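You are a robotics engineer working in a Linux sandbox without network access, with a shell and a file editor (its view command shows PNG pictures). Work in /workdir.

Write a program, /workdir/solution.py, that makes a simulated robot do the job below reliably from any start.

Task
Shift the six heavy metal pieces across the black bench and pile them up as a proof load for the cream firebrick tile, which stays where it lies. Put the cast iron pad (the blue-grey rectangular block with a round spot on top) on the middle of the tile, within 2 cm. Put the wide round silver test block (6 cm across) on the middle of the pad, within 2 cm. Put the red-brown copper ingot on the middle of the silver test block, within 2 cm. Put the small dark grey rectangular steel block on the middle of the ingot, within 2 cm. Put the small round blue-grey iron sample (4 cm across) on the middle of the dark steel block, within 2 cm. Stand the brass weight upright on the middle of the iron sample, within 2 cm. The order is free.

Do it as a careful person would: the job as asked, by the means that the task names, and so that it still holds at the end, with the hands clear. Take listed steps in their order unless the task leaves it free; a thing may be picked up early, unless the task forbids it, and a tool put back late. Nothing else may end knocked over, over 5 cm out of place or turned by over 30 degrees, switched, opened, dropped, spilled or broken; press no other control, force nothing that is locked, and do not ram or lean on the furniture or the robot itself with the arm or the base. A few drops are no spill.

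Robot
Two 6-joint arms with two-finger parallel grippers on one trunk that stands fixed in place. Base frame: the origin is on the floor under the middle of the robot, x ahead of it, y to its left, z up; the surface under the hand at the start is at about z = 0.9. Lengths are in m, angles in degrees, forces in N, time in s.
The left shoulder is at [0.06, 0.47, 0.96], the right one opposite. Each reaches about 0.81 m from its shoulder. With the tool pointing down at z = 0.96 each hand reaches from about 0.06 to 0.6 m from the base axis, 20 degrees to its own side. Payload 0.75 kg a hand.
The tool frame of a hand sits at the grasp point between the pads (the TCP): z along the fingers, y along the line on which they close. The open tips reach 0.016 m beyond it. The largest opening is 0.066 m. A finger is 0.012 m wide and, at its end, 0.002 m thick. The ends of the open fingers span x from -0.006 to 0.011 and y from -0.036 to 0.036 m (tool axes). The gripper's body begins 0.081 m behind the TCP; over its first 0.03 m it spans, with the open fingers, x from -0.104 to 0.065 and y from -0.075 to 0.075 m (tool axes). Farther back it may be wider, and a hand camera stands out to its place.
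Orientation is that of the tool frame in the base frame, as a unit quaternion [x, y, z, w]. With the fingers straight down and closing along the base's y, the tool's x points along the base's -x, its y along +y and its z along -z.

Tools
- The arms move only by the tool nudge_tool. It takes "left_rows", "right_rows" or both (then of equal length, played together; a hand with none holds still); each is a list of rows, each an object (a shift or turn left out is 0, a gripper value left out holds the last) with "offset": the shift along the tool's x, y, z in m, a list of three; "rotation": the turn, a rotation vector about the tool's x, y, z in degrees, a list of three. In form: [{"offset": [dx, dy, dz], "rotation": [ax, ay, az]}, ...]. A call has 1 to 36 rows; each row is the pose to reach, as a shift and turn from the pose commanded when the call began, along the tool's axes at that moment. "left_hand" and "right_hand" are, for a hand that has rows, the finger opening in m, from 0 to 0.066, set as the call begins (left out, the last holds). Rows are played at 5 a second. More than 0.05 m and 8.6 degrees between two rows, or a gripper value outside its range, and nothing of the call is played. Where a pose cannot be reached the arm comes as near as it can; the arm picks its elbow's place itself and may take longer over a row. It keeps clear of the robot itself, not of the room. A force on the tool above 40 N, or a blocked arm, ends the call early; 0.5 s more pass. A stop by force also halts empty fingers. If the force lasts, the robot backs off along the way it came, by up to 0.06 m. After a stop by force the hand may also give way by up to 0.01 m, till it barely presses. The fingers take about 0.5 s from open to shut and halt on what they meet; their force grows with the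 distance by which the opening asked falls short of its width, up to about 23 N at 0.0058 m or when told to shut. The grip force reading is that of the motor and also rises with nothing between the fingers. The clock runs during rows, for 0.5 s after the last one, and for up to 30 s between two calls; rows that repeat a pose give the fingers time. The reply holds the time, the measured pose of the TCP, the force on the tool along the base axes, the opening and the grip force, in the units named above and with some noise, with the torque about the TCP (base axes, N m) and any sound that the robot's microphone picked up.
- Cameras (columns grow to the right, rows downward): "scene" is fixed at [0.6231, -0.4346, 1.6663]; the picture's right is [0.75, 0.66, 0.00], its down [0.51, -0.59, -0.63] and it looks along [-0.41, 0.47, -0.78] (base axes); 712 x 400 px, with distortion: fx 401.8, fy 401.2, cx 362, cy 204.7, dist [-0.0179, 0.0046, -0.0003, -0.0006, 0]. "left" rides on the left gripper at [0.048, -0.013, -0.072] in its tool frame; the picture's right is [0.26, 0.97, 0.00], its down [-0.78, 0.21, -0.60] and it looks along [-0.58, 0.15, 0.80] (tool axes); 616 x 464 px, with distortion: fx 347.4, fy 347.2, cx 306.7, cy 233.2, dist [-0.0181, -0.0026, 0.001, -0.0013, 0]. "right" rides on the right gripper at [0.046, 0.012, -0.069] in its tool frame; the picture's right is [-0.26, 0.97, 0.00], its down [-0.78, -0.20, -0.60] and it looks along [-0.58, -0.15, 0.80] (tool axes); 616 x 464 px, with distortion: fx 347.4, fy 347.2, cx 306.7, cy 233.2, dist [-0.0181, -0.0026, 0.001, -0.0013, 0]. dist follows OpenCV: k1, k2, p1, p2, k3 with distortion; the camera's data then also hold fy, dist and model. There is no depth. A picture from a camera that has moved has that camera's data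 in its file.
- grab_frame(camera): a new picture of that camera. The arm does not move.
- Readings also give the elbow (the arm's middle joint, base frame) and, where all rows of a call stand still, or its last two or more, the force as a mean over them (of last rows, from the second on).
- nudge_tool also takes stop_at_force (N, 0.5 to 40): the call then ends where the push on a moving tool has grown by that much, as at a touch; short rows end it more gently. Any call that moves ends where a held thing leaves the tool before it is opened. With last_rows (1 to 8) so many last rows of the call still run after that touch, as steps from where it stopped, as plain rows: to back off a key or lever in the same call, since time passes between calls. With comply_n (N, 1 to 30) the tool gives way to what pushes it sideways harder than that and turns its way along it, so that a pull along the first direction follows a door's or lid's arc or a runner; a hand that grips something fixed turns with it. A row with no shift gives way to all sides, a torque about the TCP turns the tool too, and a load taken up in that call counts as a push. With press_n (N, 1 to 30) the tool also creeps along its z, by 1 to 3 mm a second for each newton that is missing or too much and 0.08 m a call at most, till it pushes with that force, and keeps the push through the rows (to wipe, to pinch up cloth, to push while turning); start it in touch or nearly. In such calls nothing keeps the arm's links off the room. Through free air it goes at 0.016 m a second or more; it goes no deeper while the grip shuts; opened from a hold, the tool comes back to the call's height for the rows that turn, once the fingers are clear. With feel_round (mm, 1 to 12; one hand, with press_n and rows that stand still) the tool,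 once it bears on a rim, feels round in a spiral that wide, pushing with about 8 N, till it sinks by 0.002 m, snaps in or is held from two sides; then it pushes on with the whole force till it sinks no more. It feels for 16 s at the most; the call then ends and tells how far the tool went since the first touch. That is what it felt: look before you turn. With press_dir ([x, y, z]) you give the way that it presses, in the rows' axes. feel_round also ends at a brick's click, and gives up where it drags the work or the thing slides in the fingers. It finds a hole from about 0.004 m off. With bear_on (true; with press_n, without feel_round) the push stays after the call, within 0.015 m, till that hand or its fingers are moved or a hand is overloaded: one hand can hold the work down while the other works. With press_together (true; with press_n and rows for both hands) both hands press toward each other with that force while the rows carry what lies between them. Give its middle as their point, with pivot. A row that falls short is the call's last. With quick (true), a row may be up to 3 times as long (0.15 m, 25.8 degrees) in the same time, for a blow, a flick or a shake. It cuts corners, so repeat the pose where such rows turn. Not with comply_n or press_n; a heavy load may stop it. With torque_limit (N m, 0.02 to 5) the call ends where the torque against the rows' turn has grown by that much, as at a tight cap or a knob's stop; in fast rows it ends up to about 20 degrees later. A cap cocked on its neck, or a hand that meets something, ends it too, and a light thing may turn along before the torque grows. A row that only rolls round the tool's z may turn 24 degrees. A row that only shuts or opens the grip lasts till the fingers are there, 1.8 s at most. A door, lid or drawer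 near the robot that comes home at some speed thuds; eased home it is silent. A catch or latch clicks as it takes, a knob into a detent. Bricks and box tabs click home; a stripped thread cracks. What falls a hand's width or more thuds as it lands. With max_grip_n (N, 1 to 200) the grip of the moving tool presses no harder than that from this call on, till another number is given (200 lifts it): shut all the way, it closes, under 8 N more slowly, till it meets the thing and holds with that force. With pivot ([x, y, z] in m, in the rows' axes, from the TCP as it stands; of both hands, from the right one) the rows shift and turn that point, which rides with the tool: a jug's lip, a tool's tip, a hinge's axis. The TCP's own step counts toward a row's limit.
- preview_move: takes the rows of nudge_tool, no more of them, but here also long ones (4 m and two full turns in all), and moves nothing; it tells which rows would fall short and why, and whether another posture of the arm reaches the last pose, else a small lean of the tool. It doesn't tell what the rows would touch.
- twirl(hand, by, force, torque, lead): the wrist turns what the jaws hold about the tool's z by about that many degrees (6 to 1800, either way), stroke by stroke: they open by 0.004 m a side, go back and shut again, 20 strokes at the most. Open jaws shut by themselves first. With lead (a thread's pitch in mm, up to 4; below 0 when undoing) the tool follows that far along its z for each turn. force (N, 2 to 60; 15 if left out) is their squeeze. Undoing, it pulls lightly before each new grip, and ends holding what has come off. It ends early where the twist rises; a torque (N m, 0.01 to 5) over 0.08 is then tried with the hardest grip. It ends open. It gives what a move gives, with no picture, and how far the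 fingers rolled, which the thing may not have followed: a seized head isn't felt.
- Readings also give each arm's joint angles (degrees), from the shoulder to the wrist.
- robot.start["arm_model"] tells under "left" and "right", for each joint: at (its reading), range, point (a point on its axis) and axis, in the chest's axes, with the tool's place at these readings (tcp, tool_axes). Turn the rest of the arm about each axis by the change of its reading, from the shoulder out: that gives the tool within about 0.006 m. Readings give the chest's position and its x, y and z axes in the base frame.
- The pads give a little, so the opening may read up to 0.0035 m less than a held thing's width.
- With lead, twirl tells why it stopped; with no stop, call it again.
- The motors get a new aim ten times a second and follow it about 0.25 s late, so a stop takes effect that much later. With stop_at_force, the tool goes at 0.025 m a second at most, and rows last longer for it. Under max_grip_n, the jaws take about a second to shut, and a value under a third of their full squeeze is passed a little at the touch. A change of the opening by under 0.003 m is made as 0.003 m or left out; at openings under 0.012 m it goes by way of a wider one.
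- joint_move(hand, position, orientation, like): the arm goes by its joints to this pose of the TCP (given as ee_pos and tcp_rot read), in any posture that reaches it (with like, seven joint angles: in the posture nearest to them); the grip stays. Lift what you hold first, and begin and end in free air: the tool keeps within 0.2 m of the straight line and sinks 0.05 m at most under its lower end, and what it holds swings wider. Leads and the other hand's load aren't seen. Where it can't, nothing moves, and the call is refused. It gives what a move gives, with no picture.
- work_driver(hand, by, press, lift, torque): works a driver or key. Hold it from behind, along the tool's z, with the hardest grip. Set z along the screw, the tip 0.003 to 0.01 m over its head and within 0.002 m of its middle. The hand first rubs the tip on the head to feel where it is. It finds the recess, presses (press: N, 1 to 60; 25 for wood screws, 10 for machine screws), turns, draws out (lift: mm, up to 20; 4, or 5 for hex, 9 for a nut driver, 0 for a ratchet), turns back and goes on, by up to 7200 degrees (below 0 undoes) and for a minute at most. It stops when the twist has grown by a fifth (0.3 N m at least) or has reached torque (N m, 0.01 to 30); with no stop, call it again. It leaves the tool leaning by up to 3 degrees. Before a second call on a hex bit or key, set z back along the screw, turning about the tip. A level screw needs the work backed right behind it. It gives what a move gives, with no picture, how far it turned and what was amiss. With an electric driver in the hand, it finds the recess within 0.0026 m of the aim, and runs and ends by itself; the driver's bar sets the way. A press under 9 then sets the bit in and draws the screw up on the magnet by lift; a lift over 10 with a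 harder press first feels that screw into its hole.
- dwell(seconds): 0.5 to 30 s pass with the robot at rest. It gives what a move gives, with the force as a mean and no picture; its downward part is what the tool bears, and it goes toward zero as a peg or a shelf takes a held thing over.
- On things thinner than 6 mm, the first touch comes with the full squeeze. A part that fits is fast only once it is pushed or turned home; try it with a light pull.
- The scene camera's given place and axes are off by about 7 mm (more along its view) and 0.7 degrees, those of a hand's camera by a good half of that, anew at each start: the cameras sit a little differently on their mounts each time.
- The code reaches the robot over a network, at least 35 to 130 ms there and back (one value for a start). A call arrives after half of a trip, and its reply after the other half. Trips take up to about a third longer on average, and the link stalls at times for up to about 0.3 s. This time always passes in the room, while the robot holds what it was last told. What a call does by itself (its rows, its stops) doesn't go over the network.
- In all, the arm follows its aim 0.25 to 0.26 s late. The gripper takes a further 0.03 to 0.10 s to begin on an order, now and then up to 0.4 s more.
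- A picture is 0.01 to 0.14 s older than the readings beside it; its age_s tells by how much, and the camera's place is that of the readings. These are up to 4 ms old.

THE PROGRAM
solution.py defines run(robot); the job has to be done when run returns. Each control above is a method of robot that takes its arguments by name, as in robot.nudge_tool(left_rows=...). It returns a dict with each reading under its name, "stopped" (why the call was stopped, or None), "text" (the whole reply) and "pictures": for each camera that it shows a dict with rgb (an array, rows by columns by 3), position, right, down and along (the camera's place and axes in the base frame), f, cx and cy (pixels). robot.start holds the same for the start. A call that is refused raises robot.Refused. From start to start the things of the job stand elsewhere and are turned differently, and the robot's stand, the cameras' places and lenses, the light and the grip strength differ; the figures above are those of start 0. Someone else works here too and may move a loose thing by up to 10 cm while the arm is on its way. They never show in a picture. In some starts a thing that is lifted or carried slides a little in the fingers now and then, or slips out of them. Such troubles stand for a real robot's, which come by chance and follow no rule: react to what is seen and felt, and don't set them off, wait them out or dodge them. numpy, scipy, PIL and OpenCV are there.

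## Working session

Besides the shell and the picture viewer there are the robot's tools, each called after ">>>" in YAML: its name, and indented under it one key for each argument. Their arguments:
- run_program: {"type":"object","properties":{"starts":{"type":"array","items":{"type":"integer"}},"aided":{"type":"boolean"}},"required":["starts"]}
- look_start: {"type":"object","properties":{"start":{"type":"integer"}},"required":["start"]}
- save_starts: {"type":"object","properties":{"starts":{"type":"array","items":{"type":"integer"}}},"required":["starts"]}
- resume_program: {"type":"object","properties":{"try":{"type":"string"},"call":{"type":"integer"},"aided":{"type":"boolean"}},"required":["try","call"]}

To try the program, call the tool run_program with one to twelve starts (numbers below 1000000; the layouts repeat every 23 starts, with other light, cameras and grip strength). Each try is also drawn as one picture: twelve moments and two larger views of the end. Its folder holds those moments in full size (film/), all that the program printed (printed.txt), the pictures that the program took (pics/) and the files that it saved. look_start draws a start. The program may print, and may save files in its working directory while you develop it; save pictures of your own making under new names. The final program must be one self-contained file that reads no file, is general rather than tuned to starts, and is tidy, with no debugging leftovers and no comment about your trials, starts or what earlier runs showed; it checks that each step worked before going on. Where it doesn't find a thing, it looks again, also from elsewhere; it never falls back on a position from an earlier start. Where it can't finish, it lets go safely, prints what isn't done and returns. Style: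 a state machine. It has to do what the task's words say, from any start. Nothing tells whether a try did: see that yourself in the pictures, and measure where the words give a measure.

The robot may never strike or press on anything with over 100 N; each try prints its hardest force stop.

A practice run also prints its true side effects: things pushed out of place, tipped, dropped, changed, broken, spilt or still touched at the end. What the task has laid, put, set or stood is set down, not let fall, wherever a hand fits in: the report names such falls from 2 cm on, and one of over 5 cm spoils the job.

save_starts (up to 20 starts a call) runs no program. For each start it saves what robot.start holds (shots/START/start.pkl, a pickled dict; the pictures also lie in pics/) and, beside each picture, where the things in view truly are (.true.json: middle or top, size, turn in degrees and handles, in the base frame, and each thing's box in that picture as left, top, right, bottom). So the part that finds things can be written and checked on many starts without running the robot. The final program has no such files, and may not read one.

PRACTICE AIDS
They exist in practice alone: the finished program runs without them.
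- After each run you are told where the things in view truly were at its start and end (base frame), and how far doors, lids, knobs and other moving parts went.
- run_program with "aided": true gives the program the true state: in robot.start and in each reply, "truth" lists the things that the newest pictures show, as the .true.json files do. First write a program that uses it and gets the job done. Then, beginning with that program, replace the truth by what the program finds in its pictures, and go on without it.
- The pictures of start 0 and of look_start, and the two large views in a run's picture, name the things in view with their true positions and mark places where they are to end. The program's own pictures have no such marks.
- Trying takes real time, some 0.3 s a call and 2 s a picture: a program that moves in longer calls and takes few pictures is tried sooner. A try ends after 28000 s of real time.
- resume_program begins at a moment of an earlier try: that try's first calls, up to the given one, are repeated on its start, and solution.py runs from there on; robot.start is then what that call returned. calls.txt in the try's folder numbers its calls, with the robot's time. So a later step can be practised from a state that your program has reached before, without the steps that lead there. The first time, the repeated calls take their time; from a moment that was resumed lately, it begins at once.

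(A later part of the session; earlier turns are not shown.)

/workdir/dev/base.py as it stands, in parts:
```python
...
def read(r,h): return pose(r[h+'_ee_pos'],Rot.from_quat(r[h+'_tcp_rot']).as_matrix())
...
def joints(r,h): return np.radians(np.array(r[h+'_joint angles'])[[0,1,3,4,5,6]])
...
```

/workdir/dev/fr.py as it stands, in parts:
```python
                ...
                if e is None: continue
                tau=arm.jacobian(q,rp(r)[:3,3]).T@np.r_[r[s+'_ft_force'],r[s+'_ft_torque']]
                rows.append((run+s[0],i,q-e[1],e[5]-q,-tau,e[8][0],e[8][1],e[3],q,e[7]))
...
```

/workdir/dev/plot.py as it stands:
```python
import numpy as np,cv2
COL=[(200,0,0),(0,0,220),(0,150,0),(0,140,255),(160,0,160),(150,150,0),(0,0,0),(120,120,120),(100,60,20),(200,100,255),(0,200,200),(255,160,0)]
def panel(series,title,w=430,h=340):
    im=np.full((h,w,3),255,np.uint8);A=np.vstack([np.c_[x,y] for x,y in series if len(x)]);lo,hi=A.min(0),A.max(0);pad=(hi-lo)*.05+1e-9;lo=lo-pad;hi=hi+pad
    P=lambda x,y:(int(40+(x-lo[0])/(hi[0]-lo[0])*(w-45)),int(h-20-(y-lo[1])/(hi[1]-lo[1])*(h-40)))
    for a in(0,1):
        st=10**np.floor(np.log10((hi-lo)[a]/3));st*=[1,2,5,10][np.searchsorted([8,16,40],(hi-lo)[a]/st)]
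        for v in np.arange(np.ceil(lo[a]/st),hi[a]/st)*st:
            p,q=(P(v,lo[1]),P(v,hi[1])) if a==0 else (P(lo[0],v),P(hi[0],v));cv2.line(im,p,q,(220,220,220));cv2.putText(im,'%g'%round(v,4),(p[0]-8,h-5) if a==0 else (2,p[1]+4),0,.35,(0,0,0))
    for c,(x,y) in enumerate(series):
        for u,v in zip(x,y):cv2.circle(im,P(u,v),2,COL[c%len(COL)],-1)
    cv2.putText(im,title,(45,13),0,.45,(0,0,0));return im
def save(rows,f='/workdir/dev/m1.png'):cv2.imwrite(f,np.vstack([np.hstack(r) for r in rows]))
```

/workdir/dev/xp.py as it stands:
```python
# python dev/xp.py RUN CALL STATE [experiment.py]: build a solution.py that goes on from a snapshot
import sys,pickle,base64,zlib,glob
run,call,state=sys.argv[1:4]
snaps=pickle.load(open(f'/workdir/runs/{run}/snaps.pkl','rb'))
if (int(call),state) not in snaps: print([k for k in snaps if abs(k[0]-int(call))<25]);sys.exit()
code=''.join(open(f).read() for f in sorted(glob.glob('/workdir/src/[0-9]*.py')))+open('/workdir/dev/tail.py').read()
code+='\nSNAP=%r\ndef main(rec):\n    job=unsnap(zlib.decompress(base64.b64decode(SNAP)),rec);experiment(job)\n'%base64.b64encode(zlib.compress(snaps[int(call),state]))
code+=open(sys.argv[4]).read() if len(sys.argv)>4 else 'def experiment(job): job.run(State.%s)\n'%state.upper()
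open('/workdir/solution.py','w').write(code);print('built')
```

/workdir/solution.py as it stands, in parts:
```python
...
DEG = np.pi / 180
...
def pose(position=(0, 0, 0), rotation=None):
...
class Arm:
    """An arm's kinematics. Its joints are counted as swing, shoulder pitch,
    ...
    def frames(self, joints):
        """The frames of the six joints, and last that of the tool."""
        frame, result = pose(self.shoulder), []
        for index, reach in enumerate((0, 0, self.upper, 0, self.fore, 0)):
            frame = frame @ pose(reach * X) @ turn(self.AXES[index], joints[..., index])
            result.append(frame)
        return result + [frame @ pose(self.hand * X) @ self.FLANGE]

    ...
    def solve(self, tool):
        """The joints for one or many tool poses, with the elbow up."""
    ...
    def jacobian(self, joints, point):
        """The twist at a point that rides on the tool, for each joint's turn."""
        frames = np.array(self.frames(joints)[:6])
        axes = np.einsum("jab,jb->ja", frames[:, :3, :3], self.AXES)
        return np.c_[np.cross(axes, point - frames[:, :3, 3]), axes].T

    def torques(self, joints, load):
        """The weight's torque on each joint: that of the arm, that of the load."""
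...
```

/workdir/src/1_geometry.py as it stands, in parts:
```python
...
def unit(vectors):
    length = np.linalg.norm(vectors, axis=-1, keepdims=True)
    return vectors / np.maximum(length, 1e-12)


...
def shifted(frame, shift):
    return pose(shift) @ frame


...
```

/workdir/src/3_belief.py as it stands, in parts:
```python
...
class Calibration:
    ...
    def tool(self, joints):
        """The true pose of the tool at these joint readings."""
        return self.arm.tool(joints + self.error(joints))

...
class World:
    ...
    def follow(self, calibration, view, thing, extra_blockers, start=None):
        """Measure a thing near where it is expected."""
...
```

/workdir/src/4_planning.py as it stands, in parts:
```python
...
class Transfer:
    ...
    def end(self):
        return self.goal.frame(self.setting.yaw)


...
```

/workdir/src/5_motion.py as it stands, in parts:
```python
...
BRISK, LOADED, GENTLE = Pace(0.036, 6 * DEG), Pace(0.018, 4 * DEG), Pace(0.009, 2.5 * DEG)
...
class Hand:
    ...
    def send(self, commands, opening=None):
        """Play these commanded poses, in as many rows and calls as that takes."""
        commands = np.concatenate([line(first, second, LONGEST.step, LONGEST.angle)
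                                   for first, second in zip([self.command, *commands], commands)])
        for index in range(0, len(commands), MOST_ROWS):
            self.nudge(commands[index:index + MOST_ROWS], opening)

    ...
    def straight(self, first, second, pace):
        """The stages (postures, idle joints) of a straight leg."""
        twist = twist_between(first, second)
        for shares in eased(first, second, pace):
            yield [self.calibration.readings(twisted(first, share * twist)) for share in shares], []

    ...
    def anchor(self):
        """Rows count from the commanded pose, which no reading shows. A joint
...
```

View /workdir/dev/m1.png

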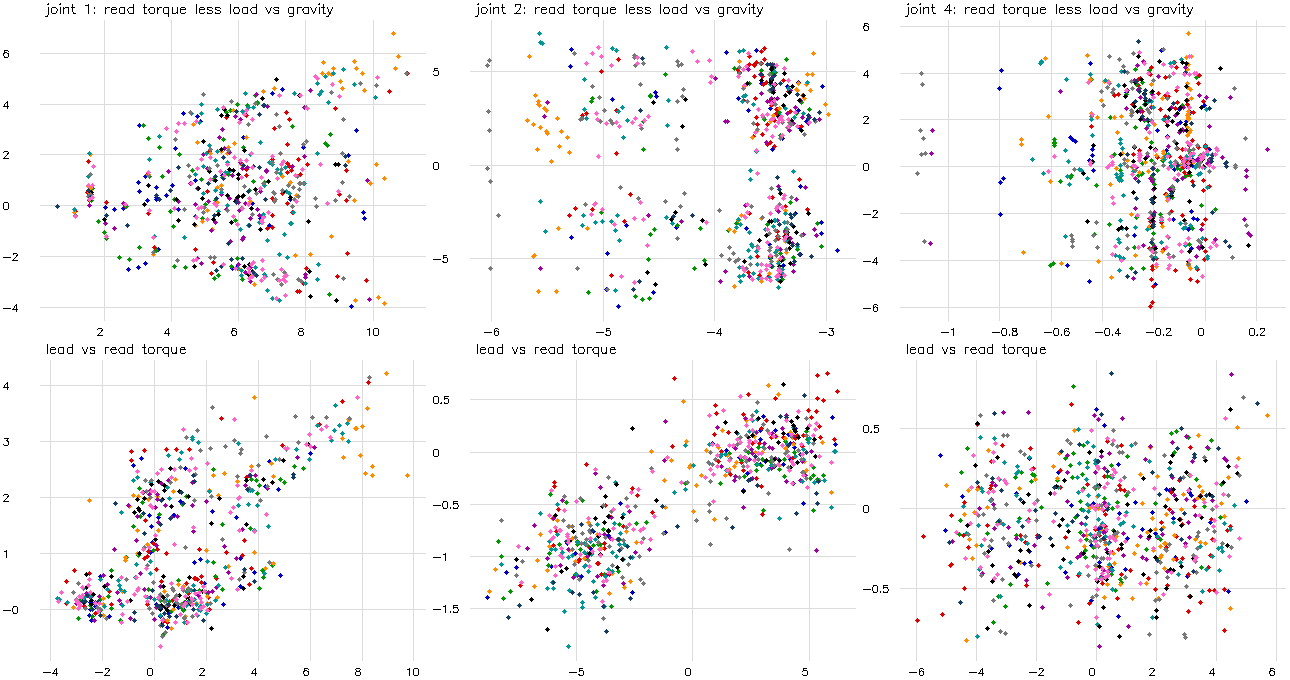

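```bash
cd /workdir; sed -i "s|tau=arm.jacobian(q,rp(r)\[:3,3\]).T@np.r_\[r\[s+'_ft_force'\],r\[s+'_ft_torque'\]\]|tau=arm.jacobian(q,arm.frames(q)[4][:3,3]).T@np.r_[r[s+'_ft_force'],r[s+'_ft_torque']]|" dev/fr.py; python dev/fr.py 015_start12 015_start3 015_start5 015_start8 011_start7
```

```text
['011_start7l', '011_start7r', '015_start12l', '015_start12r', '015_start3l', '015_start3r', '015_start5l', '015_start5r', '015_start8l', '015_start8r']
```

View /workdir/dev/m1.png

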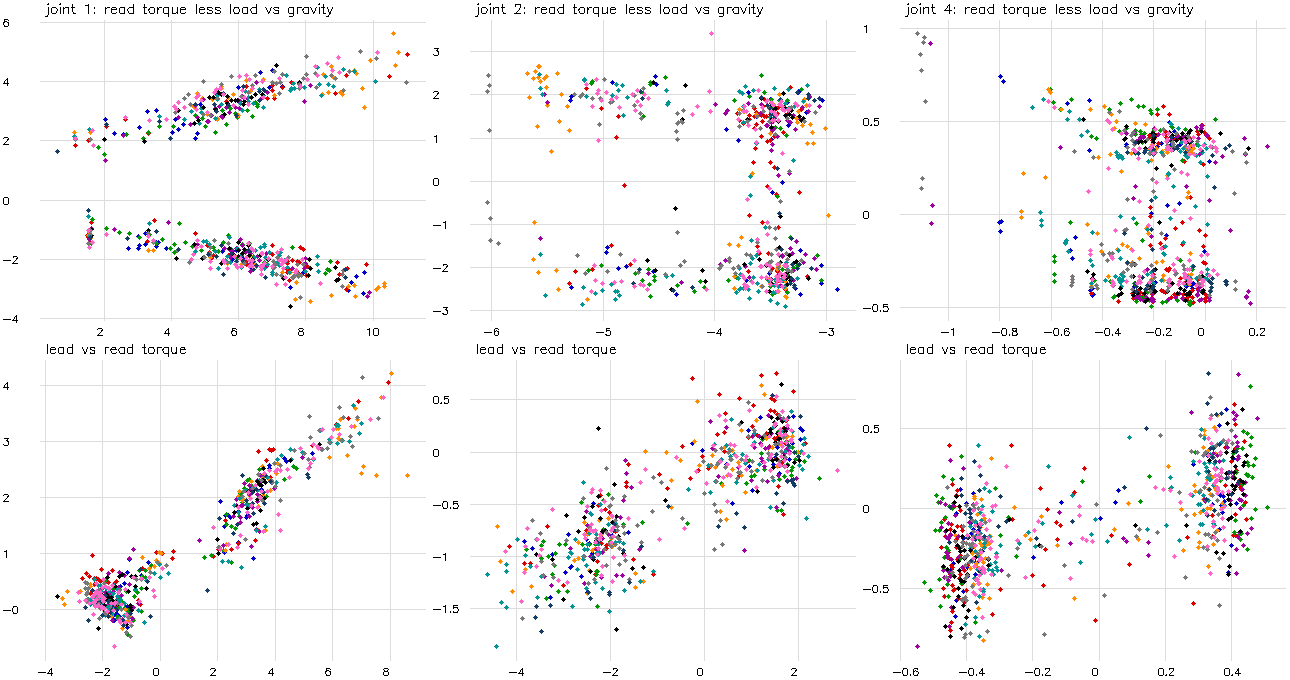

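```bash
cd /workdir; cat > dev/fs3.py <<'E'
import pickle,sys,numpy as np
sys.path.insert(0,'/workdir')
from solution import *
np.set_printoptions(suppress=True,precision=2,linewidth=200)
log=pickle.load(open(f'/workdir/runs/{sys.argv[1]}/log.pkl','rb'))
s=sys.argv[2];st=log[0][2];arm=Arm(st['arm_model'][s],np.array(st['chest position']));m=float(sys.argv[3])
rp=lambda r:pose(r[s+'_ee_pos'],Rotation.from_quat(r[s+'_tcp_rot']).as_matrix())
for i in eval(sys.argv[4]):
    n,k,r=log[i]
    if not isinstance(r,dict) or n=='grab_frame':continue
    q=arm.solve(rp(r));o,l=arm.torques(q,m);tau=-arm.jacobian(q,arm.frames(q)[4][:3,3]).T@np.r_[r[s+'_ft_force'],r[s+'_ft_torque']]
    print(i,q[1:3]/DEG,'g %.2f+%.2f=%.2f'%(-o[1],-l[1],-o[1]-l[1]),'read',tau[1:3],'stop' if r['stopped'] else '')
E
python dev/fs3.py 015_start12 right 0.5 "[213,216,221,230,240,250,260,270,280,285,290,292,293,294,295,296,297,298,299,300,301,303,305,307,310]"; python - <<'E'
import pickle,numpy as np
R=pickle.load(open('/workdir/dev/fr.pkl','rb'))
R=[r for r in R if r[7][1]==1 and r[2][1]>0]
R.sort(key=lambda r:r[5][1]+r[6][1])
for r in R[:14]:print(r[0],r[1],'moved %.2f lead %.2f g %.2f read %.2f'%(r[2][1]*57.3,r[3][1]*57.3,-r[5][1]-r[6][1],r[4][1]))
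E
```

```text
213 [34.   52.71] g 8.76+3.44=12.20 read [-3.22 -1.47] 
216 [33.99 52.36] g 8.76+3.44=12.20 read [0.69 0.65] stop
221 [34.42 50.44] g 8.78+3.45=12.23 read [15.53 -4.3 ] 
230 [34.84 47.75] g 8.78+3.45=12.24 read [1.1  0.22] stop
240 [35.52 44.07] g 8.77+3.46=12.24 read [1.13 0.28] stop
250 [36.15 38.45] g 8.75+3.46=12.21 read [ 0.75 -0.04] stop
260 [36.79 33.3 ] g 8.68+3.43=12.11 read [ 1.02 -0.28] stop
270 [37.26 29.03] g 8.59+3.39=11.98 read [ 1.14 -0.45] stop
280 [37.88 23.43] g 8.43+3.30=11.74 read [ 0.22 -0.46] stop
285 [37.95 20.49] g 8.35+3.25=11.61 read [ 1.05 -0.06] stop
290 [38.78 18.58] g 8.22+3.19=11.41 read [ 1.81 -0.76] stop
292 [38.76 17.16] g 8.17+3.16=11.34 read [ 1.17 -0.17] stop
293 [38.89 17.06] g 8.16+3.15=11.31 read [ 1.43 -0.27] stop
294 [38.99 15.82] g 8.11+3.13=11.24 read [ 1.15 -0.22] stop
295 [42.91 15.2 ] g 7.70+2.99=10.69 read [ 7.51 -2.66] 
296 [42.74 19.69] g 7.85+3.05=10.90 read [ 3.69 -1.26] 
297 [44.69 19.52] g 7.64+2.98=10.62 read [ 8.59 -2.89] 
298 [44.79 23.1 ] g 7.73+3.02=10.75 read [ 2.67 -0.21] 
299 [47.01 23.36] g 7.50+2.94=10.44 read [ 0.65 -0.18] stop
300 [47.63 21.84] g 7.39+2.90=10.28 read [0.12 0.24] stop
301 [50.86 21.11] g 6.99+2.75=9.74 read [ 5.88 -3.46] 
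303 [52.63 25.91] g 6.93+2.75=9.68 read [ 6.52 -3.57] 
305 [54.55 29.2 ] g 6.80+2.71=9.52 read [ 7.   -1.96] 
307 [55.87 32.52] g 6.74+2.70=9.44 read [ 7.07 -2.62] 
310 [58.82 35.52] g 6.48+2.63=9.10 read [ 6.18 -1.7 ] 
015_start12r 221 moved 0.20 lead 5.63 g 12.23 read 15.53
011_start7r 86 moved 1.26 lead 4.06 g 11.03 read 7.93
015_start5r 276 moved 1.30 lead 4.15 g 10.98 read 7.03
015_start12r 135 moved 1.50 lead 4.22 g 10.76 read 8.03
015_start12r 295 moved 3.92 lead 2.39 g 10.69 read 7.51
015_start12r 297 moved 1.95 lead 2.39 g 10.62 read 8.59
011_start7r 233 moved 0.75 lead 3.73 g 10.50 read 6.90
015_start8r 144 moved 1.60 lead 3.79 g 10.15 read 7.76
015_start5r 139 moved 2.06 lead 3.41 g 10.09 read 7.58
015_start3r 298 moved 1.42 lead 3.65 g 10.06 read 6.70
015_start12r 137 moved 10.83 lead 3.79 g 9.93 read 7.69
015_start12r 301 moved 3.23 lead 2.72 g 9.74 read 5.88
011_start7l 114 moved 0.11 lead 3.69 g 9.72 read 6.59
015_start12r 303 moved 2.03 lead 2.75 g 9.68 read 6.52
```

```bash
cd /workdir; cat dev/t8.py; cat dev/ld.py | head -40
```

```text
exec(open('dev/ld.py').read())
class FH:
    def __init__(s,side,arm): s.side=side;s.arm=arm;s.parked=False
def mk(s):
    st=pickle.load(open(f'shots/{s}/start.pkl','rb'));th={}
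    for k in(s,s+23):
        if k<40: th.update(truth(k))
    w=World()
    if 'microscope lamp knob' in th: o=np.array(th['microscope lamp knob']['centre'][:2])+[.011,-.05]
    else: o=np.array(th['focus knob']['centre'][:2])+[-.07,.1]
    w.kalman.mean[w.microscope_slot]=o;w.microscope_known=True
    for nm,k in TN.items():
        if nm in th: w.things[k].put(pose(th[nm]['centre'])@turn(Z,th[nm]['yaw']*DEG),BENCH,0.001)
    return st,w,{h:Arm(st['arm_model'][h],np.array(st['chest position'])) for h in('right','left')}
def desc(T): return 'y%.0f t%.0f'%(np.arctan2(-T[0,1],T[1,1])/DEG,np.arcsin(-T[2,0])/DEG)
def slant(g): return np.arccos(np.clip(-g[2,2],-1,1))
if __name__=='__main__':
  for s in map(int,sys.argv[1:]):
    st,w,arms=mk(s);o='%2d'%s;t0=time.time();pl=Planner(w,[FH(h,a) for h,a in arms.items()])
    for sup,k in zip(PILE,PILE[1:]):
        t=w.things[k];goal=Goal(w.things[sup])
        for it in range(5):
            tr=pl.next_transfer(t,goal) if t.known else None
            if tr is None: o+=' | %s NONE'%k.name;t.put(goal.frame(0),goal.support.top,.001);break
            p=tr.pick;kk=tr.piece.kind;sp=Space(w,tr.hand.arm);rest=pose((.235,1.06*tr.hand.arm.shoulder[1],1.15))@pointing_down(0,0)
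            T=tr.piece.frame@p.grip
            r1=sp.route(rest,shifted(T,p.hover),p.opening)
            r2=tr.dragged or Space(w,tr.hand.arm,tr.piece).route(shifted(T,p.stroke),shifted(tr.end@p.grip,.04*Z),opening_for(grip_width(kk,p.grip)),carried(np.linalg.inv(p.grip),kk.hull()))
            o+=(' | ' if it==0 else ' ')+'%s %s %.1f'%(kk.name.split()[-1][:3] if kk is not STEEL else 'ste',tr.hand.side[0],tr.cost)
            if slant(p.grip)>15*DEG: o+=' t%.0f'%(slant(p.grip)/DEG)
            if imbalance(kk,p.grip)>.5: o+=' i%.0f'%imbalance(kk,p.grip)
            b=tr.hand.arm.solve(np.array([T,shifted(T,p.hover),tr.end@p.grip]))[:,2].min()/DEG
            if b<57: o+=' B%.0f'%b
            if r1 is None: o+=' NOROUTE1'
            if r2 is None: o+=' NOROUTE2'
            f=tr.end;tr.piece.put(f,f[2,3],.001)
            for h in pl.hands: h.parked=h is not tr.hand
            if tr.goal.support: break
            o+=' DRAG>' if tr.dragged else ' >'
    print(o,'%.0fs'%(time.time()-t0),flush=True)
import pickle,time,sys,glob,json
for f in sorted(glob.glob('/workdir/src/[0-9]*.py')): exec(compile(open(f).read(),f,'exec'))
np.set_printoptions(suppress=True,precision=4,linewidth=200)
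TN={'cast iron pad':PAD,'firebrick tile':TILE,'hardness test block':TEST_BLOCK,'copper ingot sample':INGOT,'steel block':STEEL,'spark sample':SAMPLE,'brass weight':WEIGHT,'specimen mount':MOUNT}
def rd(r,h): return pose(r[h+'_ee_pos'],Rotation.from_quat(r[h+'_tcp_rot']).as_matrix())
def truth(s):
    th={}
    for c in('scene','left','right'):
        for t in json.load(open(f'/workdir/shots/{s}/pics/000_{c}.true.json'))['things']: th[t['name']]=t
    return th
```

```bash
cd /workdir; python - <<'E'
s=open('dev/t8.py').read()
s=s.replace("            if r1 is None:","""            gs=[-sum(tr.hand.arm.torques(tr.hand.arm.solve(x),kk.mass))[1] for x in(T,tr.end@p.grip)]
            if max(gs)>10: o+=' G%.1f/%.1f'%tuple(gs)
            if r1 is None:""")
open('dev/t8.py','w').write(s)
E
(python dev/t8.py 0 1 2 3 4 5 6 7 8 9 10 11 > /tmp/a.txt & python dev/t8.py 12 13 14 15 16 17 18 19 20 21 22 > /tmp/b.txt; wait; cat /tmp/a.txt /tmp/b.txt)
```

```text
Still running in the background as job /tmp/bash_jobs.1000/d57abdf14dba (pid 5376).
```

```bash
cat /tmp/a.txt /tmp/b.txt; uptime
```

```text
 0 | pad r 0.2 | blo r 2.8 t30 | ing r 0.8 t20 G10.2/9.0 | ste l 4.3 t40 | sam l 0.2 > sam r 3.0 t40 | wei r 2.7 t40 G11.2/7.3 23s
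 1 | pad r 0.4 | blo r 2.1 t20 | ing r 0.2 | ste l 4.8 t50 | sam l 2.2 t30 > sam r 1.4 t20 | wei r 0.6 t20 26s
 2 | pad r 0.1 | blo r 4.2 t30 | ing r 0.1 | sam l 1.0 t20 > ste l 10.0 t50 G6.8/10.2 | sam r 1.9 t30 | wei r 0.6 t20 130s
 3 | pad r 0.1 | blo r 2.6 t20 | ing r 0.2 | ste l 1.5 t20 > ste r 3.6 t40 | sam l 0.6 > sam r 1.2 t20 | wei r 0.6 t20 G10.2/7.5 102s
 4 | pad r 0.4 | blo r 2.2 t20 | ing r 0.2 | ste l 5.0 t50 | sam l 0.3 > sam r 1.8 t30 | wei r 1.5 t30 G10.7/7.8 36s
 5 | pad r 0.2 | blo r 10.8 t40 | ing r 1.4 t30 G10.2/9.1 | ste l 1.1 t20 > ste r 5.3 t50 B56 G10.1/7.1 | sam l 2.1 t30 > sam r 1.8 t30 | wei r 2.6 t40 G11.0/7.7 58s
 6 | pad r 0.2 | blo r 4.5 t20 B56 | ing r 0.8 t20 G10.1/8.7 | ste l 3.0 t20 > ste r 4.4 t30 | sam l 1.0 t20 > sam r 1.8 t30 | wei r 2.6 t40 G10.5/6.9 99s
 7 | pad r 0.4 | blo l 7.3 t40 | ing r 4.7 t50 G11.0/8.2 | ste l 4.1 t40 | sam l 0.2 > sam r 3.0 t40 | wei r 1.5 t30 G10.3/8.1 52s
 8 | pad r 0.1 | blo r 1.6 | ing r 0.0 | ste l 1.9 t30 > ste r 1.1 t20 | sam l 5.0 t40 DRAG> sam r 2.8 t30 B56 | wei r 0.2 66s
 9 | pad r 0.2 | blo r 2.0 t20 | ing r 0.2 | ste l 4.8 t50 | sam l 0.2 > sam r 1.3 t20 | wei r 1.4 t30 G10.4/7.2 42s
12 | pad r 1.6 t30 | blo l 7.9 t40 | ing r 3.0 t40 G10.8/10.1 | ste l 8.1 t30 i5 DRAG> ste l 2.3 t30 | sam l 1.4 t30 | wei r 9.4 t60 B51 G12.3/9.0 50s
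13 | pad r 0.8 t20 | blo l 5.6 t30 | ing r 1.1 t20 | ste l 6.1 t30 | sam l 2.5 t30 | wei r 2.0 t30 G10.2/9.0 63s
14 | pad r 8.1 i3 DRAG> pad r 0.2 | blo l 4.3 t30 | ing r 0.8 | ste l 5.7 t30 | sam l 3.1 t40 | wei r 3.0 t40 G10.7/7.6 68s
15 | pad r 0.3 | blo r 4.0 t30 | ing r 0.6 t20 G10.0/9.1 | ste l 5.7 t50 G7.2/10.1 | sam l 0.7 > sam r 2.2 t30 | wei r 2.6 t40 G10.6/7.4 38s
16 | pad r 2.7 t20 | blo l 5.9 t40 DRAG> blo l 3.2 t30 | ing r 1.1 t20 | ste l 1.9 t30 i1 DRAG> ste l 2.3 t30 | sam l 0.2 > sam l 2.6 t40 | wei r 3.0 t40 G11.1/8.3 61s
17 | pad r 0.9 | blo r 9.0 t30 | ing r 0.3 | ste r 5.7 t50 i5 G10.4/9.6 DRAG> ste r 2.8 t40 G10.1/7.6 | sam l 1.9 t30 > sam r 2.1 t30 | wei r 1.4 t30 G10.0/7.7 69s
18 | pad r 8.9 | blo r 1.6 | ing r 0.0 | ste l 0.7 > ste r 2.8 t20 | sam l 0.6 > sam r 1.3 t20 | wei r 1.8 t20 B56 42s
19 | pad r 0.1 | blo r 4.5 t20 | ing r 0.2 | ste l 1.4 t30 i1 DRAG> ste r 3.0 t40 | sam l 1.3 t20 > sam r 1.9 t30 | wei r 0.6 t20 100s
20 | pad r 1.7 t20 | blo l 9.7 t40 | ing r 21.3 t60 B42 G11.8/8.7 | ste l 6.7 t40 B56 | sam l 4.4 t50 | wei r 6.3 t60 G11.8/8.3 64s
 14:43:22 up 15:49,  0 users,  load average: 3.92, 3.59, 2.09
```

```bash
cd /workdir; cat /tmp/a.txt /tmp/b.txt | grep -E "^(10|11|21|22)"; cat > dev/e1.py <<'E'
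def experiment(job):
    h=job.hand;h.calibration.load=0.5;np.set_printoptions(precision=2)
    def show(t):
        r=job.robot.log[-1][2];q=h.joints;s=h.side
        tau=-h.arm.jacobian(q,h.arm.frames(q)[4][:3,3]).T@np.r_[r[s+'_ft_force'],r[s+'_ft_torque']]
        print(t,q[[1,2,4]]/DEG,'lead',(h.arm.solve(h.command)-q)[1:3]/DEG,'g %.2f'%-sum(h.arm.torques(q,.5))[1],'tau',tau[1:3],'F %.0f'%np.linalg.norm(r[s+'_ft_force']),'z %.0f'%(1000*h.tool[2,3]),'STOP' if r['stopped'] else '')
    def by(d,n=3):
        c=h.arm.solve(h.command)
        try: h.send([h.arm.tool(c+np.array(d)*DEG*k/n) for k in range(1,n+1)]+[h.arm.tool(c+np.array(d)*DEG)])
        except Halted: show('halt');h.anchor();return False
        return True
    show('start');by([0,1.5,-6,0,3,0],8);show('elbow')
    p=h.joints[1]
    for i in range(14):
        if not by([0,.5,0,0,0,0],2):break
        show('up')
        if h.joints[1]>p+2*DEG:break
E
python dev/xp.py 015_start12 215 lift dev/e1.py
```

```text
21 | pad r 1.8 t20 G8.3/10.1 | blo r 3.6 t30 | ing r 8.3 t50 B49 G11.3/9.7 | ste l 16.2 t60 B55 G8.2/10.6 | sam l 2.3 t30 DRAG> sam l 0.7 t20 > sam r 3.1 t40 | wei r 4.6 t50 B57 G11.6/8.4 132s
built
```

>>> resume_program:
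  try: "015_start12"
  call: 215

```text
start 12: the program ran to its end; ended at 378 s after 10 calls; force stops 1, the hardest at 40 N; side effects: kept weight is still touched; picture: runs/016_start12/film.png
truly, at the start (base frame, m): cast iron pad middle [0.42, -0.148, 0.91], turned -90.0 degrees; firebrick tile middle [0.349, 0.015, 0.916], turned -120.0 degrees; hardness test block middle [0.344, 0.135, 0.907], turned 96.0 degrees; copper ingot sample middle [0.511, -0.098, 0.911], turned -90.0 degrees; steel block middle [0.356, 0.215, 0.912], turned 78.0 degrees; spark sample middle [0.293, 0.256, 0.909], turned -74.0 degrees; brass weight middle [0.566, 0.029, 0.929], turned -158.0 degrees; metallurgical microscope photo button middle [0.384, 0.198, 0.946], slid to -0.0 (shut 0.0, open 0.004); metallurgical microscope power switch middle [0.385, 0.15, 0.941], turned to -0.0 degrees (shut 0.0, open 24.0); microscope lamp knob middle [0.379, 0.26, 0.94], turned to 0.0 degrees (shut 0.0, open 120.0); focus knob middle [0.46, 0.11, 0.948], turned to 0.0 degrees (shut 0.0, open 270.0); specimen mount middle [0.32, 0.361, 0.91], turned -110.0 degrees; objective turret middle [0.617, 0.208, 1.017], turned to 0.0 degrees (shut 0.0, open 120.0); dishes drawer middle [0.515, 0.17, 0.764], slid to 0.0 (shut 0.0, open 0.44)
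truly, at the end (base frame, m): cast iron pad middle [0.35, 0.015, 0.942], turned -121.0 degrees; firebrick tile middle [0.349, 0.015, 0.916], turned -120.0 degrees; hardness test block middle [0.351, 0.015, 0.959], turned 86.0 degrees; copper ingot sample middle [0.352, 0.015, 0.978], turned -75.0 degrees; steel block middle [0.351, 0.014, 1.001], turned 60.0 degrees; spark sample middle [0.352, 0.012, 1.023], turned -90.0 degrees; brass weight middle [0.568, 0.045, 0.97], turned -154.0 degrees; focus knob middle [0.46, 0.11, 0.948], turned to 0.0 degrees (shut 0.0, open 270.0); objective turret middle [0.617, 0.208, 1.017], turned to 0.0 degrees (shut 0.0, open 120.0); metallurgical microscope power switch middle [0.385, 0.15, 0.941], turned to -0.0 degrees (shut 0.0, open 24.0); metallurgical microscope photo button middle [0.384, 0.198, 0.946], slid to -0.0 (shut 0.0, open 0.004); dishes drawer middle [0.515, 0.17, 0.764], slid to 0.0 (shut 0.0, open 0.44); microscope lamp knob middle [0.379, 0.26, 0.94], turned to 0.0 degrees (shut 0.0, open 120.0); specimen mount middle [0.32, 0.361, 0.91], turned -110.0 degrees
truly, parts that move: metallurgical microscope photo button slides from 0 (shut) to 4 (open) mm: -0 at the start, -0 to -0 on the way, -0 at the end; metallurgical microscope power switch turns from 0 (shut) to 24 (open) degrees: -0 at the start, -0 to -0 on the way, -0 at the end; microscope lamp knob turns from 0 (shut) to 120 (open) degrees: 0 at the start, 0 to 0 on the way, 0 at the end; focus knob turns from 0 (shut) to 270 (open) degrees: 0 at the start, 0 to 0 on the way, 0 at the end; objective turret turns from 0 (shut) to 120 (open) degrees: 0 at the start, 0 to 0 on the way, 0 at the end; dishes drawer slides from 0 (shut) to 440 (open) mm: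 0 at the start, 0 to 0 on the way, 0 at the end
start [33.91 52.46 20.81] lead [ 0.4  -0.92] g 12.21 tau [-3.69 -1.01] F 23 z 935 
elbow [33.67 46.94 23.94] lead [ 2.14 -1.39] g 12.37 tau [ 2.   -3.23] F 20 z 971 
up [33.67 46.77 24.2 ] lead [ 2.64 -1.22] g 12.37 tau [ 3.5  -1.82] F 6 z 973 
up [33.69 46.73 24.11] lead [ 3.12 -1.18] g 12.37 tau [ 5.36 -2.41] F 10 z 973 
up [33.72 46.65 24.25] lead [ 3.59 -1.1 ] g 12.37 tau [ 5.73 -3.7 ] F 13 z 973 
up [33.79 46.62 24.13] lead [ 4.02 -1.08] g 12.37 tau [ 7.   -2.97] F 13 z 975 
up [33.79 46.48 24.31] lead [ 4.53 -0.94] g 12.37 tau [ 8.94 -3.14] F 19 z 976 
up [33.81 46.44 24.12] lead [ 5.01 -0.9 ] g 12.37 tau [11.45 -2.87] F 32 z 976 
up [33.93 46.58 23.94] lead [ 5.39 -1.03] g 12.37 tau [10.5  -2.63] F 29 z 977 
halt [33.9  46.54 24.19] lead [0. 0.] g 12.36 tau [0.72 0.56] F 7 z 977 STOP
```

```bash
cd /workdir; cat /tmp/a.txt /tmp/b.txt | grep -E "^(10|11|22)"; cat > dev/e1.py <<'E'
def experiment(job):
    h=job.hand;np.set_printoptions(precision=2)
    def show(t):
        r=job.robot.log[-1][2];q=h.joints;s=h.side
        tau=-h.arm.jacobian(q,h.arm.frames(q)[4][:3,3]).T@np.r_[r[s+'_ft_force'],r[s+'_ft_torque']]
        print(t,q[[1,2,4]]/DEG,'lead',(h.arm.solve(h.command)-q)[1:3]/DEG,'g %.2f'%-sum(h.arm.torques(q,.5))[1],'tau',tau[1:3],'F %.0f'%np.linalg.norm(r[s+'_ft_force']),(1000*h.tool[:3,3]).round(1),'STOP' if r['stopped'] else '')
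    show('start');T=h.tool;d=unit((h.arm.shoulder-T[:3,3])*[1,1,0])
    try:
        for i in range(1,3):
            for postures,idle in h.straight(h.tool,shifted(T,d*0.02*i),GENTLE): h.follow(postures,idle,None,False)
            show('drag')
        h.calibration.load=0.5
        def by(d,n=3):
            c=h.arm.solve(h.command)
            h.send([h.arm.tool(c+np.array(d)*DEG*k/n) for k in range(1,n+1)]+[h.arm.tool(c+np.array(d)*DEG)])
        for k in range(4):
            T=h.tool;h.calibration.load=0.5
            for postures,idle in h.straight(T,shifted(T,.02*Z),GENTLE): h.follow(postures,idle,None,False)
            show('lift');by([0,.5,0,0,0,0]);show('more')
            h.calibration.load=0
            for postures,idle in h.straight(h.tool,T,GENTLE): h.follow(postures,idle,None,False)
            for postures,idle in h.straight(h.tool,shifted(T,d*0.015),GENTLE): h.follow(postures,idle,None,False)
            show('drag')
    except Halted: show('halt')
E
python dev/xp.py 015_start12 215 lift dev/e1.py
```

```text
10 | pad r 1.1 | blo r 2.5 t20 | ing r 2.8 t40 G10.5/9.2 | ste r 1.6 t50 i1 G10.4/9.6 DRAG> ste r 3.1 t40 | sam l 0.9 > sam r 2.1 t30 | wei r 2.1 t30 G10.7/8.5 78s
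11 | pad r 7.7 | blo r 2.1 t20 | ing r 0.2 | ste l 7.1 t30 i5 DRAG> ste l 4.3 t30 i1 > ste r 4.0 t40 B55 | sam l 1.0 t20 > sam r 1.3 t20 | wei r 2.9 t40 G10.2/8.0 100s
22 | pad r 0.9 t20 | blo l 6.1 t40 DRAG> blo r 5.3 t30 | ing r 1.0 t20 G10.1/9.7 | ste r 12.1 t50 i12 B56 G10.9/10.4 DRAG> ste r 5.8 t50 G10.8/7.8 | sam l 1.2 t20 > sam r 3.9 t40 B55 | wei r 3.1 t40 G11.4/8.6 122s
built
```

>>> resume_program:
  try: "015_start12"
  call: 215

```text
start 12: the program ran to its end; ended at 404 s after 18 calls; force stops 0; side effects: kept weight is still touched; picture: runs/017_start12/film.png
truly, at the start (base frame, m): cast iron pad middle [0.42, -0.148, 0.91], turned -90.0 degrees; firebrick tile middle [0.349, 0.015, 0.916], turned -120.0 degrees; hardness test block middle [0.344, 0.135, 0.907], turned 96.0 degrees; copper ingot sample middle [0.511, -0.098, 0.911], turned -90.0 degrees; steel block middle [0.356, 0.215, 0.912], turned 78.0 degrees; spark sample middle [0.293, 0.256, 0.909], turned -74.0 degrees; brass weight middle [0.566, 0.029, 0.929], turned -158.0 degrees; metallurgical microscope photo button middle [0.384, 0.198, 0.946], slid to -0.0 (shut 0.0, open 0.004); metallurgical microscope power switch middle [0.385, 0.15, 0.941], turned to -0.0 degrees (shut 0.0, open 24.0); microscope lamp knob middle [0.379, 0.26, 0.94], turned to 0.0 degrees (shut 0.0, open 120.0); focus knob middle [0.46, 0.11, 0.948], turned to 0.0 degrees (shut 0.0, open 270.0); specimen mount middle [0.32, 0.361, 0.91], turned -110.0 degrees; objective turret middle [0.617, 0.208, 1.017], turned to 0.0 degrees (shut 0.0, open 120.0); dishes drawer middle [0.515, 0.17, 0.764], slid to 0.0 (shut 0.0, open 0.44)
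truly, at the end (base frame, m): cast iron pad middle [0.35, 0.015, 0.942], turned -121.0 degrees; firebrick tile middle [0.349, 0.015, 0.916], turned -120.0 degrees; hardness test block middle [0.351, 0.015, 0.959], turned 86.0 degrees; copper ingot sample middle [0.352, 0.015, 0.978], turned -75.0 degrees; steel block middle [0.351, 0.014, 1.001], turned 60.0 degrees; spark sample middle [0.352, 0.012, 1.023], turned -90.0 degrees; brass weight middle [0.494, -0.037, 0.93], turned -157.0 degrees; focus knob middle [0.46, 0.11, 0.948], turned to 0.0 degrees (shut 0.0, open 270.0); metallurgical microscope power switch middle [0.385, 0.15, 0.941], turned to -0.0 degrees (shut 0.0, open 24.0); metallurgical microscope photo button middle [0.384, 0.198, 0.946], slid to -0.0 (shut 0.0, open 0.004); dishes drawer middle [0.515, 0.17, 0.764], slid to 0.0 (shut 0.0, open 0.44); objective turret middle [0.617, 0.208, 1.017], turned to 0.0 degrees (shut 0.0, open 120.0); specimen mount middle [0.32, 0.361, 0.91], turned -110.0 degrees; specimen dryer heat switch middle [0.455, 0.52, 0.943], turned to -0.0 degrees (shut 0.0, open 24.0); specimen dryer power switch middle [0.455, 0.57, 0.943], turned to -0.0 degrees (shut 0.0, open 24.0); microscope lamp knob middle [0.379, 0.26, 0.94], turned to 0.0 degrees (shut 0.0, open 120.0)
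truly, parts that move: metallurgical microscope photo button slides from 0 (shut) to 4 (open) mm: -0 at the start, -0 to -0 on the way, -0 at the end; metallurgical microscope power switch turns from 0 (shut) to 24 (open) degrees: -0 at the start, -0 to -0 on the way, -0 at the end; microscope lamp knob turns from 0 (shut) to 120 (open) degrees: 0 at the start, 0 to 0 on the way, 0 at the end; focus knob turns from 0 (shut) to 270 (open) degrees: 0 at the start, 0 to 0 on the way, 0 at the end; objective turret turns from 0 (shut) to 120 (open) degrees: 0 at the start, 0 to 0 on the way, 0 at the end; dishes drawer slides from 0 (shut) to 440 (open) mm: 0 at the start, 0 to 0 on the way, 0 at the end; specimen dryer heat switch turns from 0 (shut) to 24 (open) degrees: -0 at the start, -0 to -0 on the way, -0 at the end; specimen dryer power switch turns from 0 (shut) to 24 (open) degrees: -0 at the start, -0 to -0 on the way, -0 at the end
start [33.91 52.46 20.81] lead [ 0.4  -0.92] g 12.21 tau [-3.69 -1.01] F 23 [561.8  21.9 934.6] 
drag [38.15 60.56 18.86] lead [ 3.08 -0.3 ] g 11.77 tau [6.65 0.43] F 28 [546.5   9.  934.6] 
drag [41.94 67.35 17.94] lead [ 2.99 -0.03] g 11.34 tau [6.08 0.79] F 26 [531.9  -4.9 934.7] 
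lift [43.71 65.9  19.32] lead [ 4.13 -1.28] g 11.30 tau [ 7.22 -3.91] F 15 [532.1  -4.6 957.3] 
more [44.26 65.63 19.1 ] lead [ 4.08 -1.  ] g 11.29 tau [ 7.85 -1.08] F 23 [533.6  -3.  967.9] 
drag [44.51 71.99 17.61] lead [3.06 0.14] g 11.03 tau [5.89 0.88] F 24 [521.1 -14.5 934.8] 
lift [46.36 70.55 18.52] lead [ 4.01 -1.22] g 10.99 tau [ 7.55 -3.45] F 15 [521.7 -14.  957.8] 
more [46.68 70.29 19.13] lead [ 4.19 -0.96] g 10.98 tau [ 7.06 -3.32] F 14 [521.4 -14.  962. ] 
drag [46.95 76.52 17.52] lead [2.99 0.01] g 10.72 tau [4.97 1.46] F 23 [510.3 -24.1 934.8] 
lift [48.75 75.13 18.18] lead [ 4.04 -1.22] g 10.68 tau [ 6.45 -3.51] F 14 [510.8 -23.8 955.9] 
more [49.35 75.01 18.14] lead [ 3.93 -1.11] g 10.65 tau [ 7.22 -3.5 ] F 15 [510.9 -23.4 963.2] 
drag [49.25 80.53 17.65] lead [2.95 0.32] g 10.42 tau [4.95 1.46] F 23 [500.1 -34.  934.7] 
lift [51.26 79.22 18.35] lead [ 3.8  -1.29] g 10.36 tau [ 5.91 -2.76] F 13 [500.2 -33.6 957.4] 
more [51.75 79.17 17.98] lead [ 3.82 -1.24] g 10.34 tau [ 5.98 -1.91] F 14 [501.6 -33.6 963.7] 
drag [51.61 84.78 17.59] lead [ 2.76 -0.1 ] g 10.09 tau [5.38 1.27] F 23 [489.8 -44.5 934.5]
```

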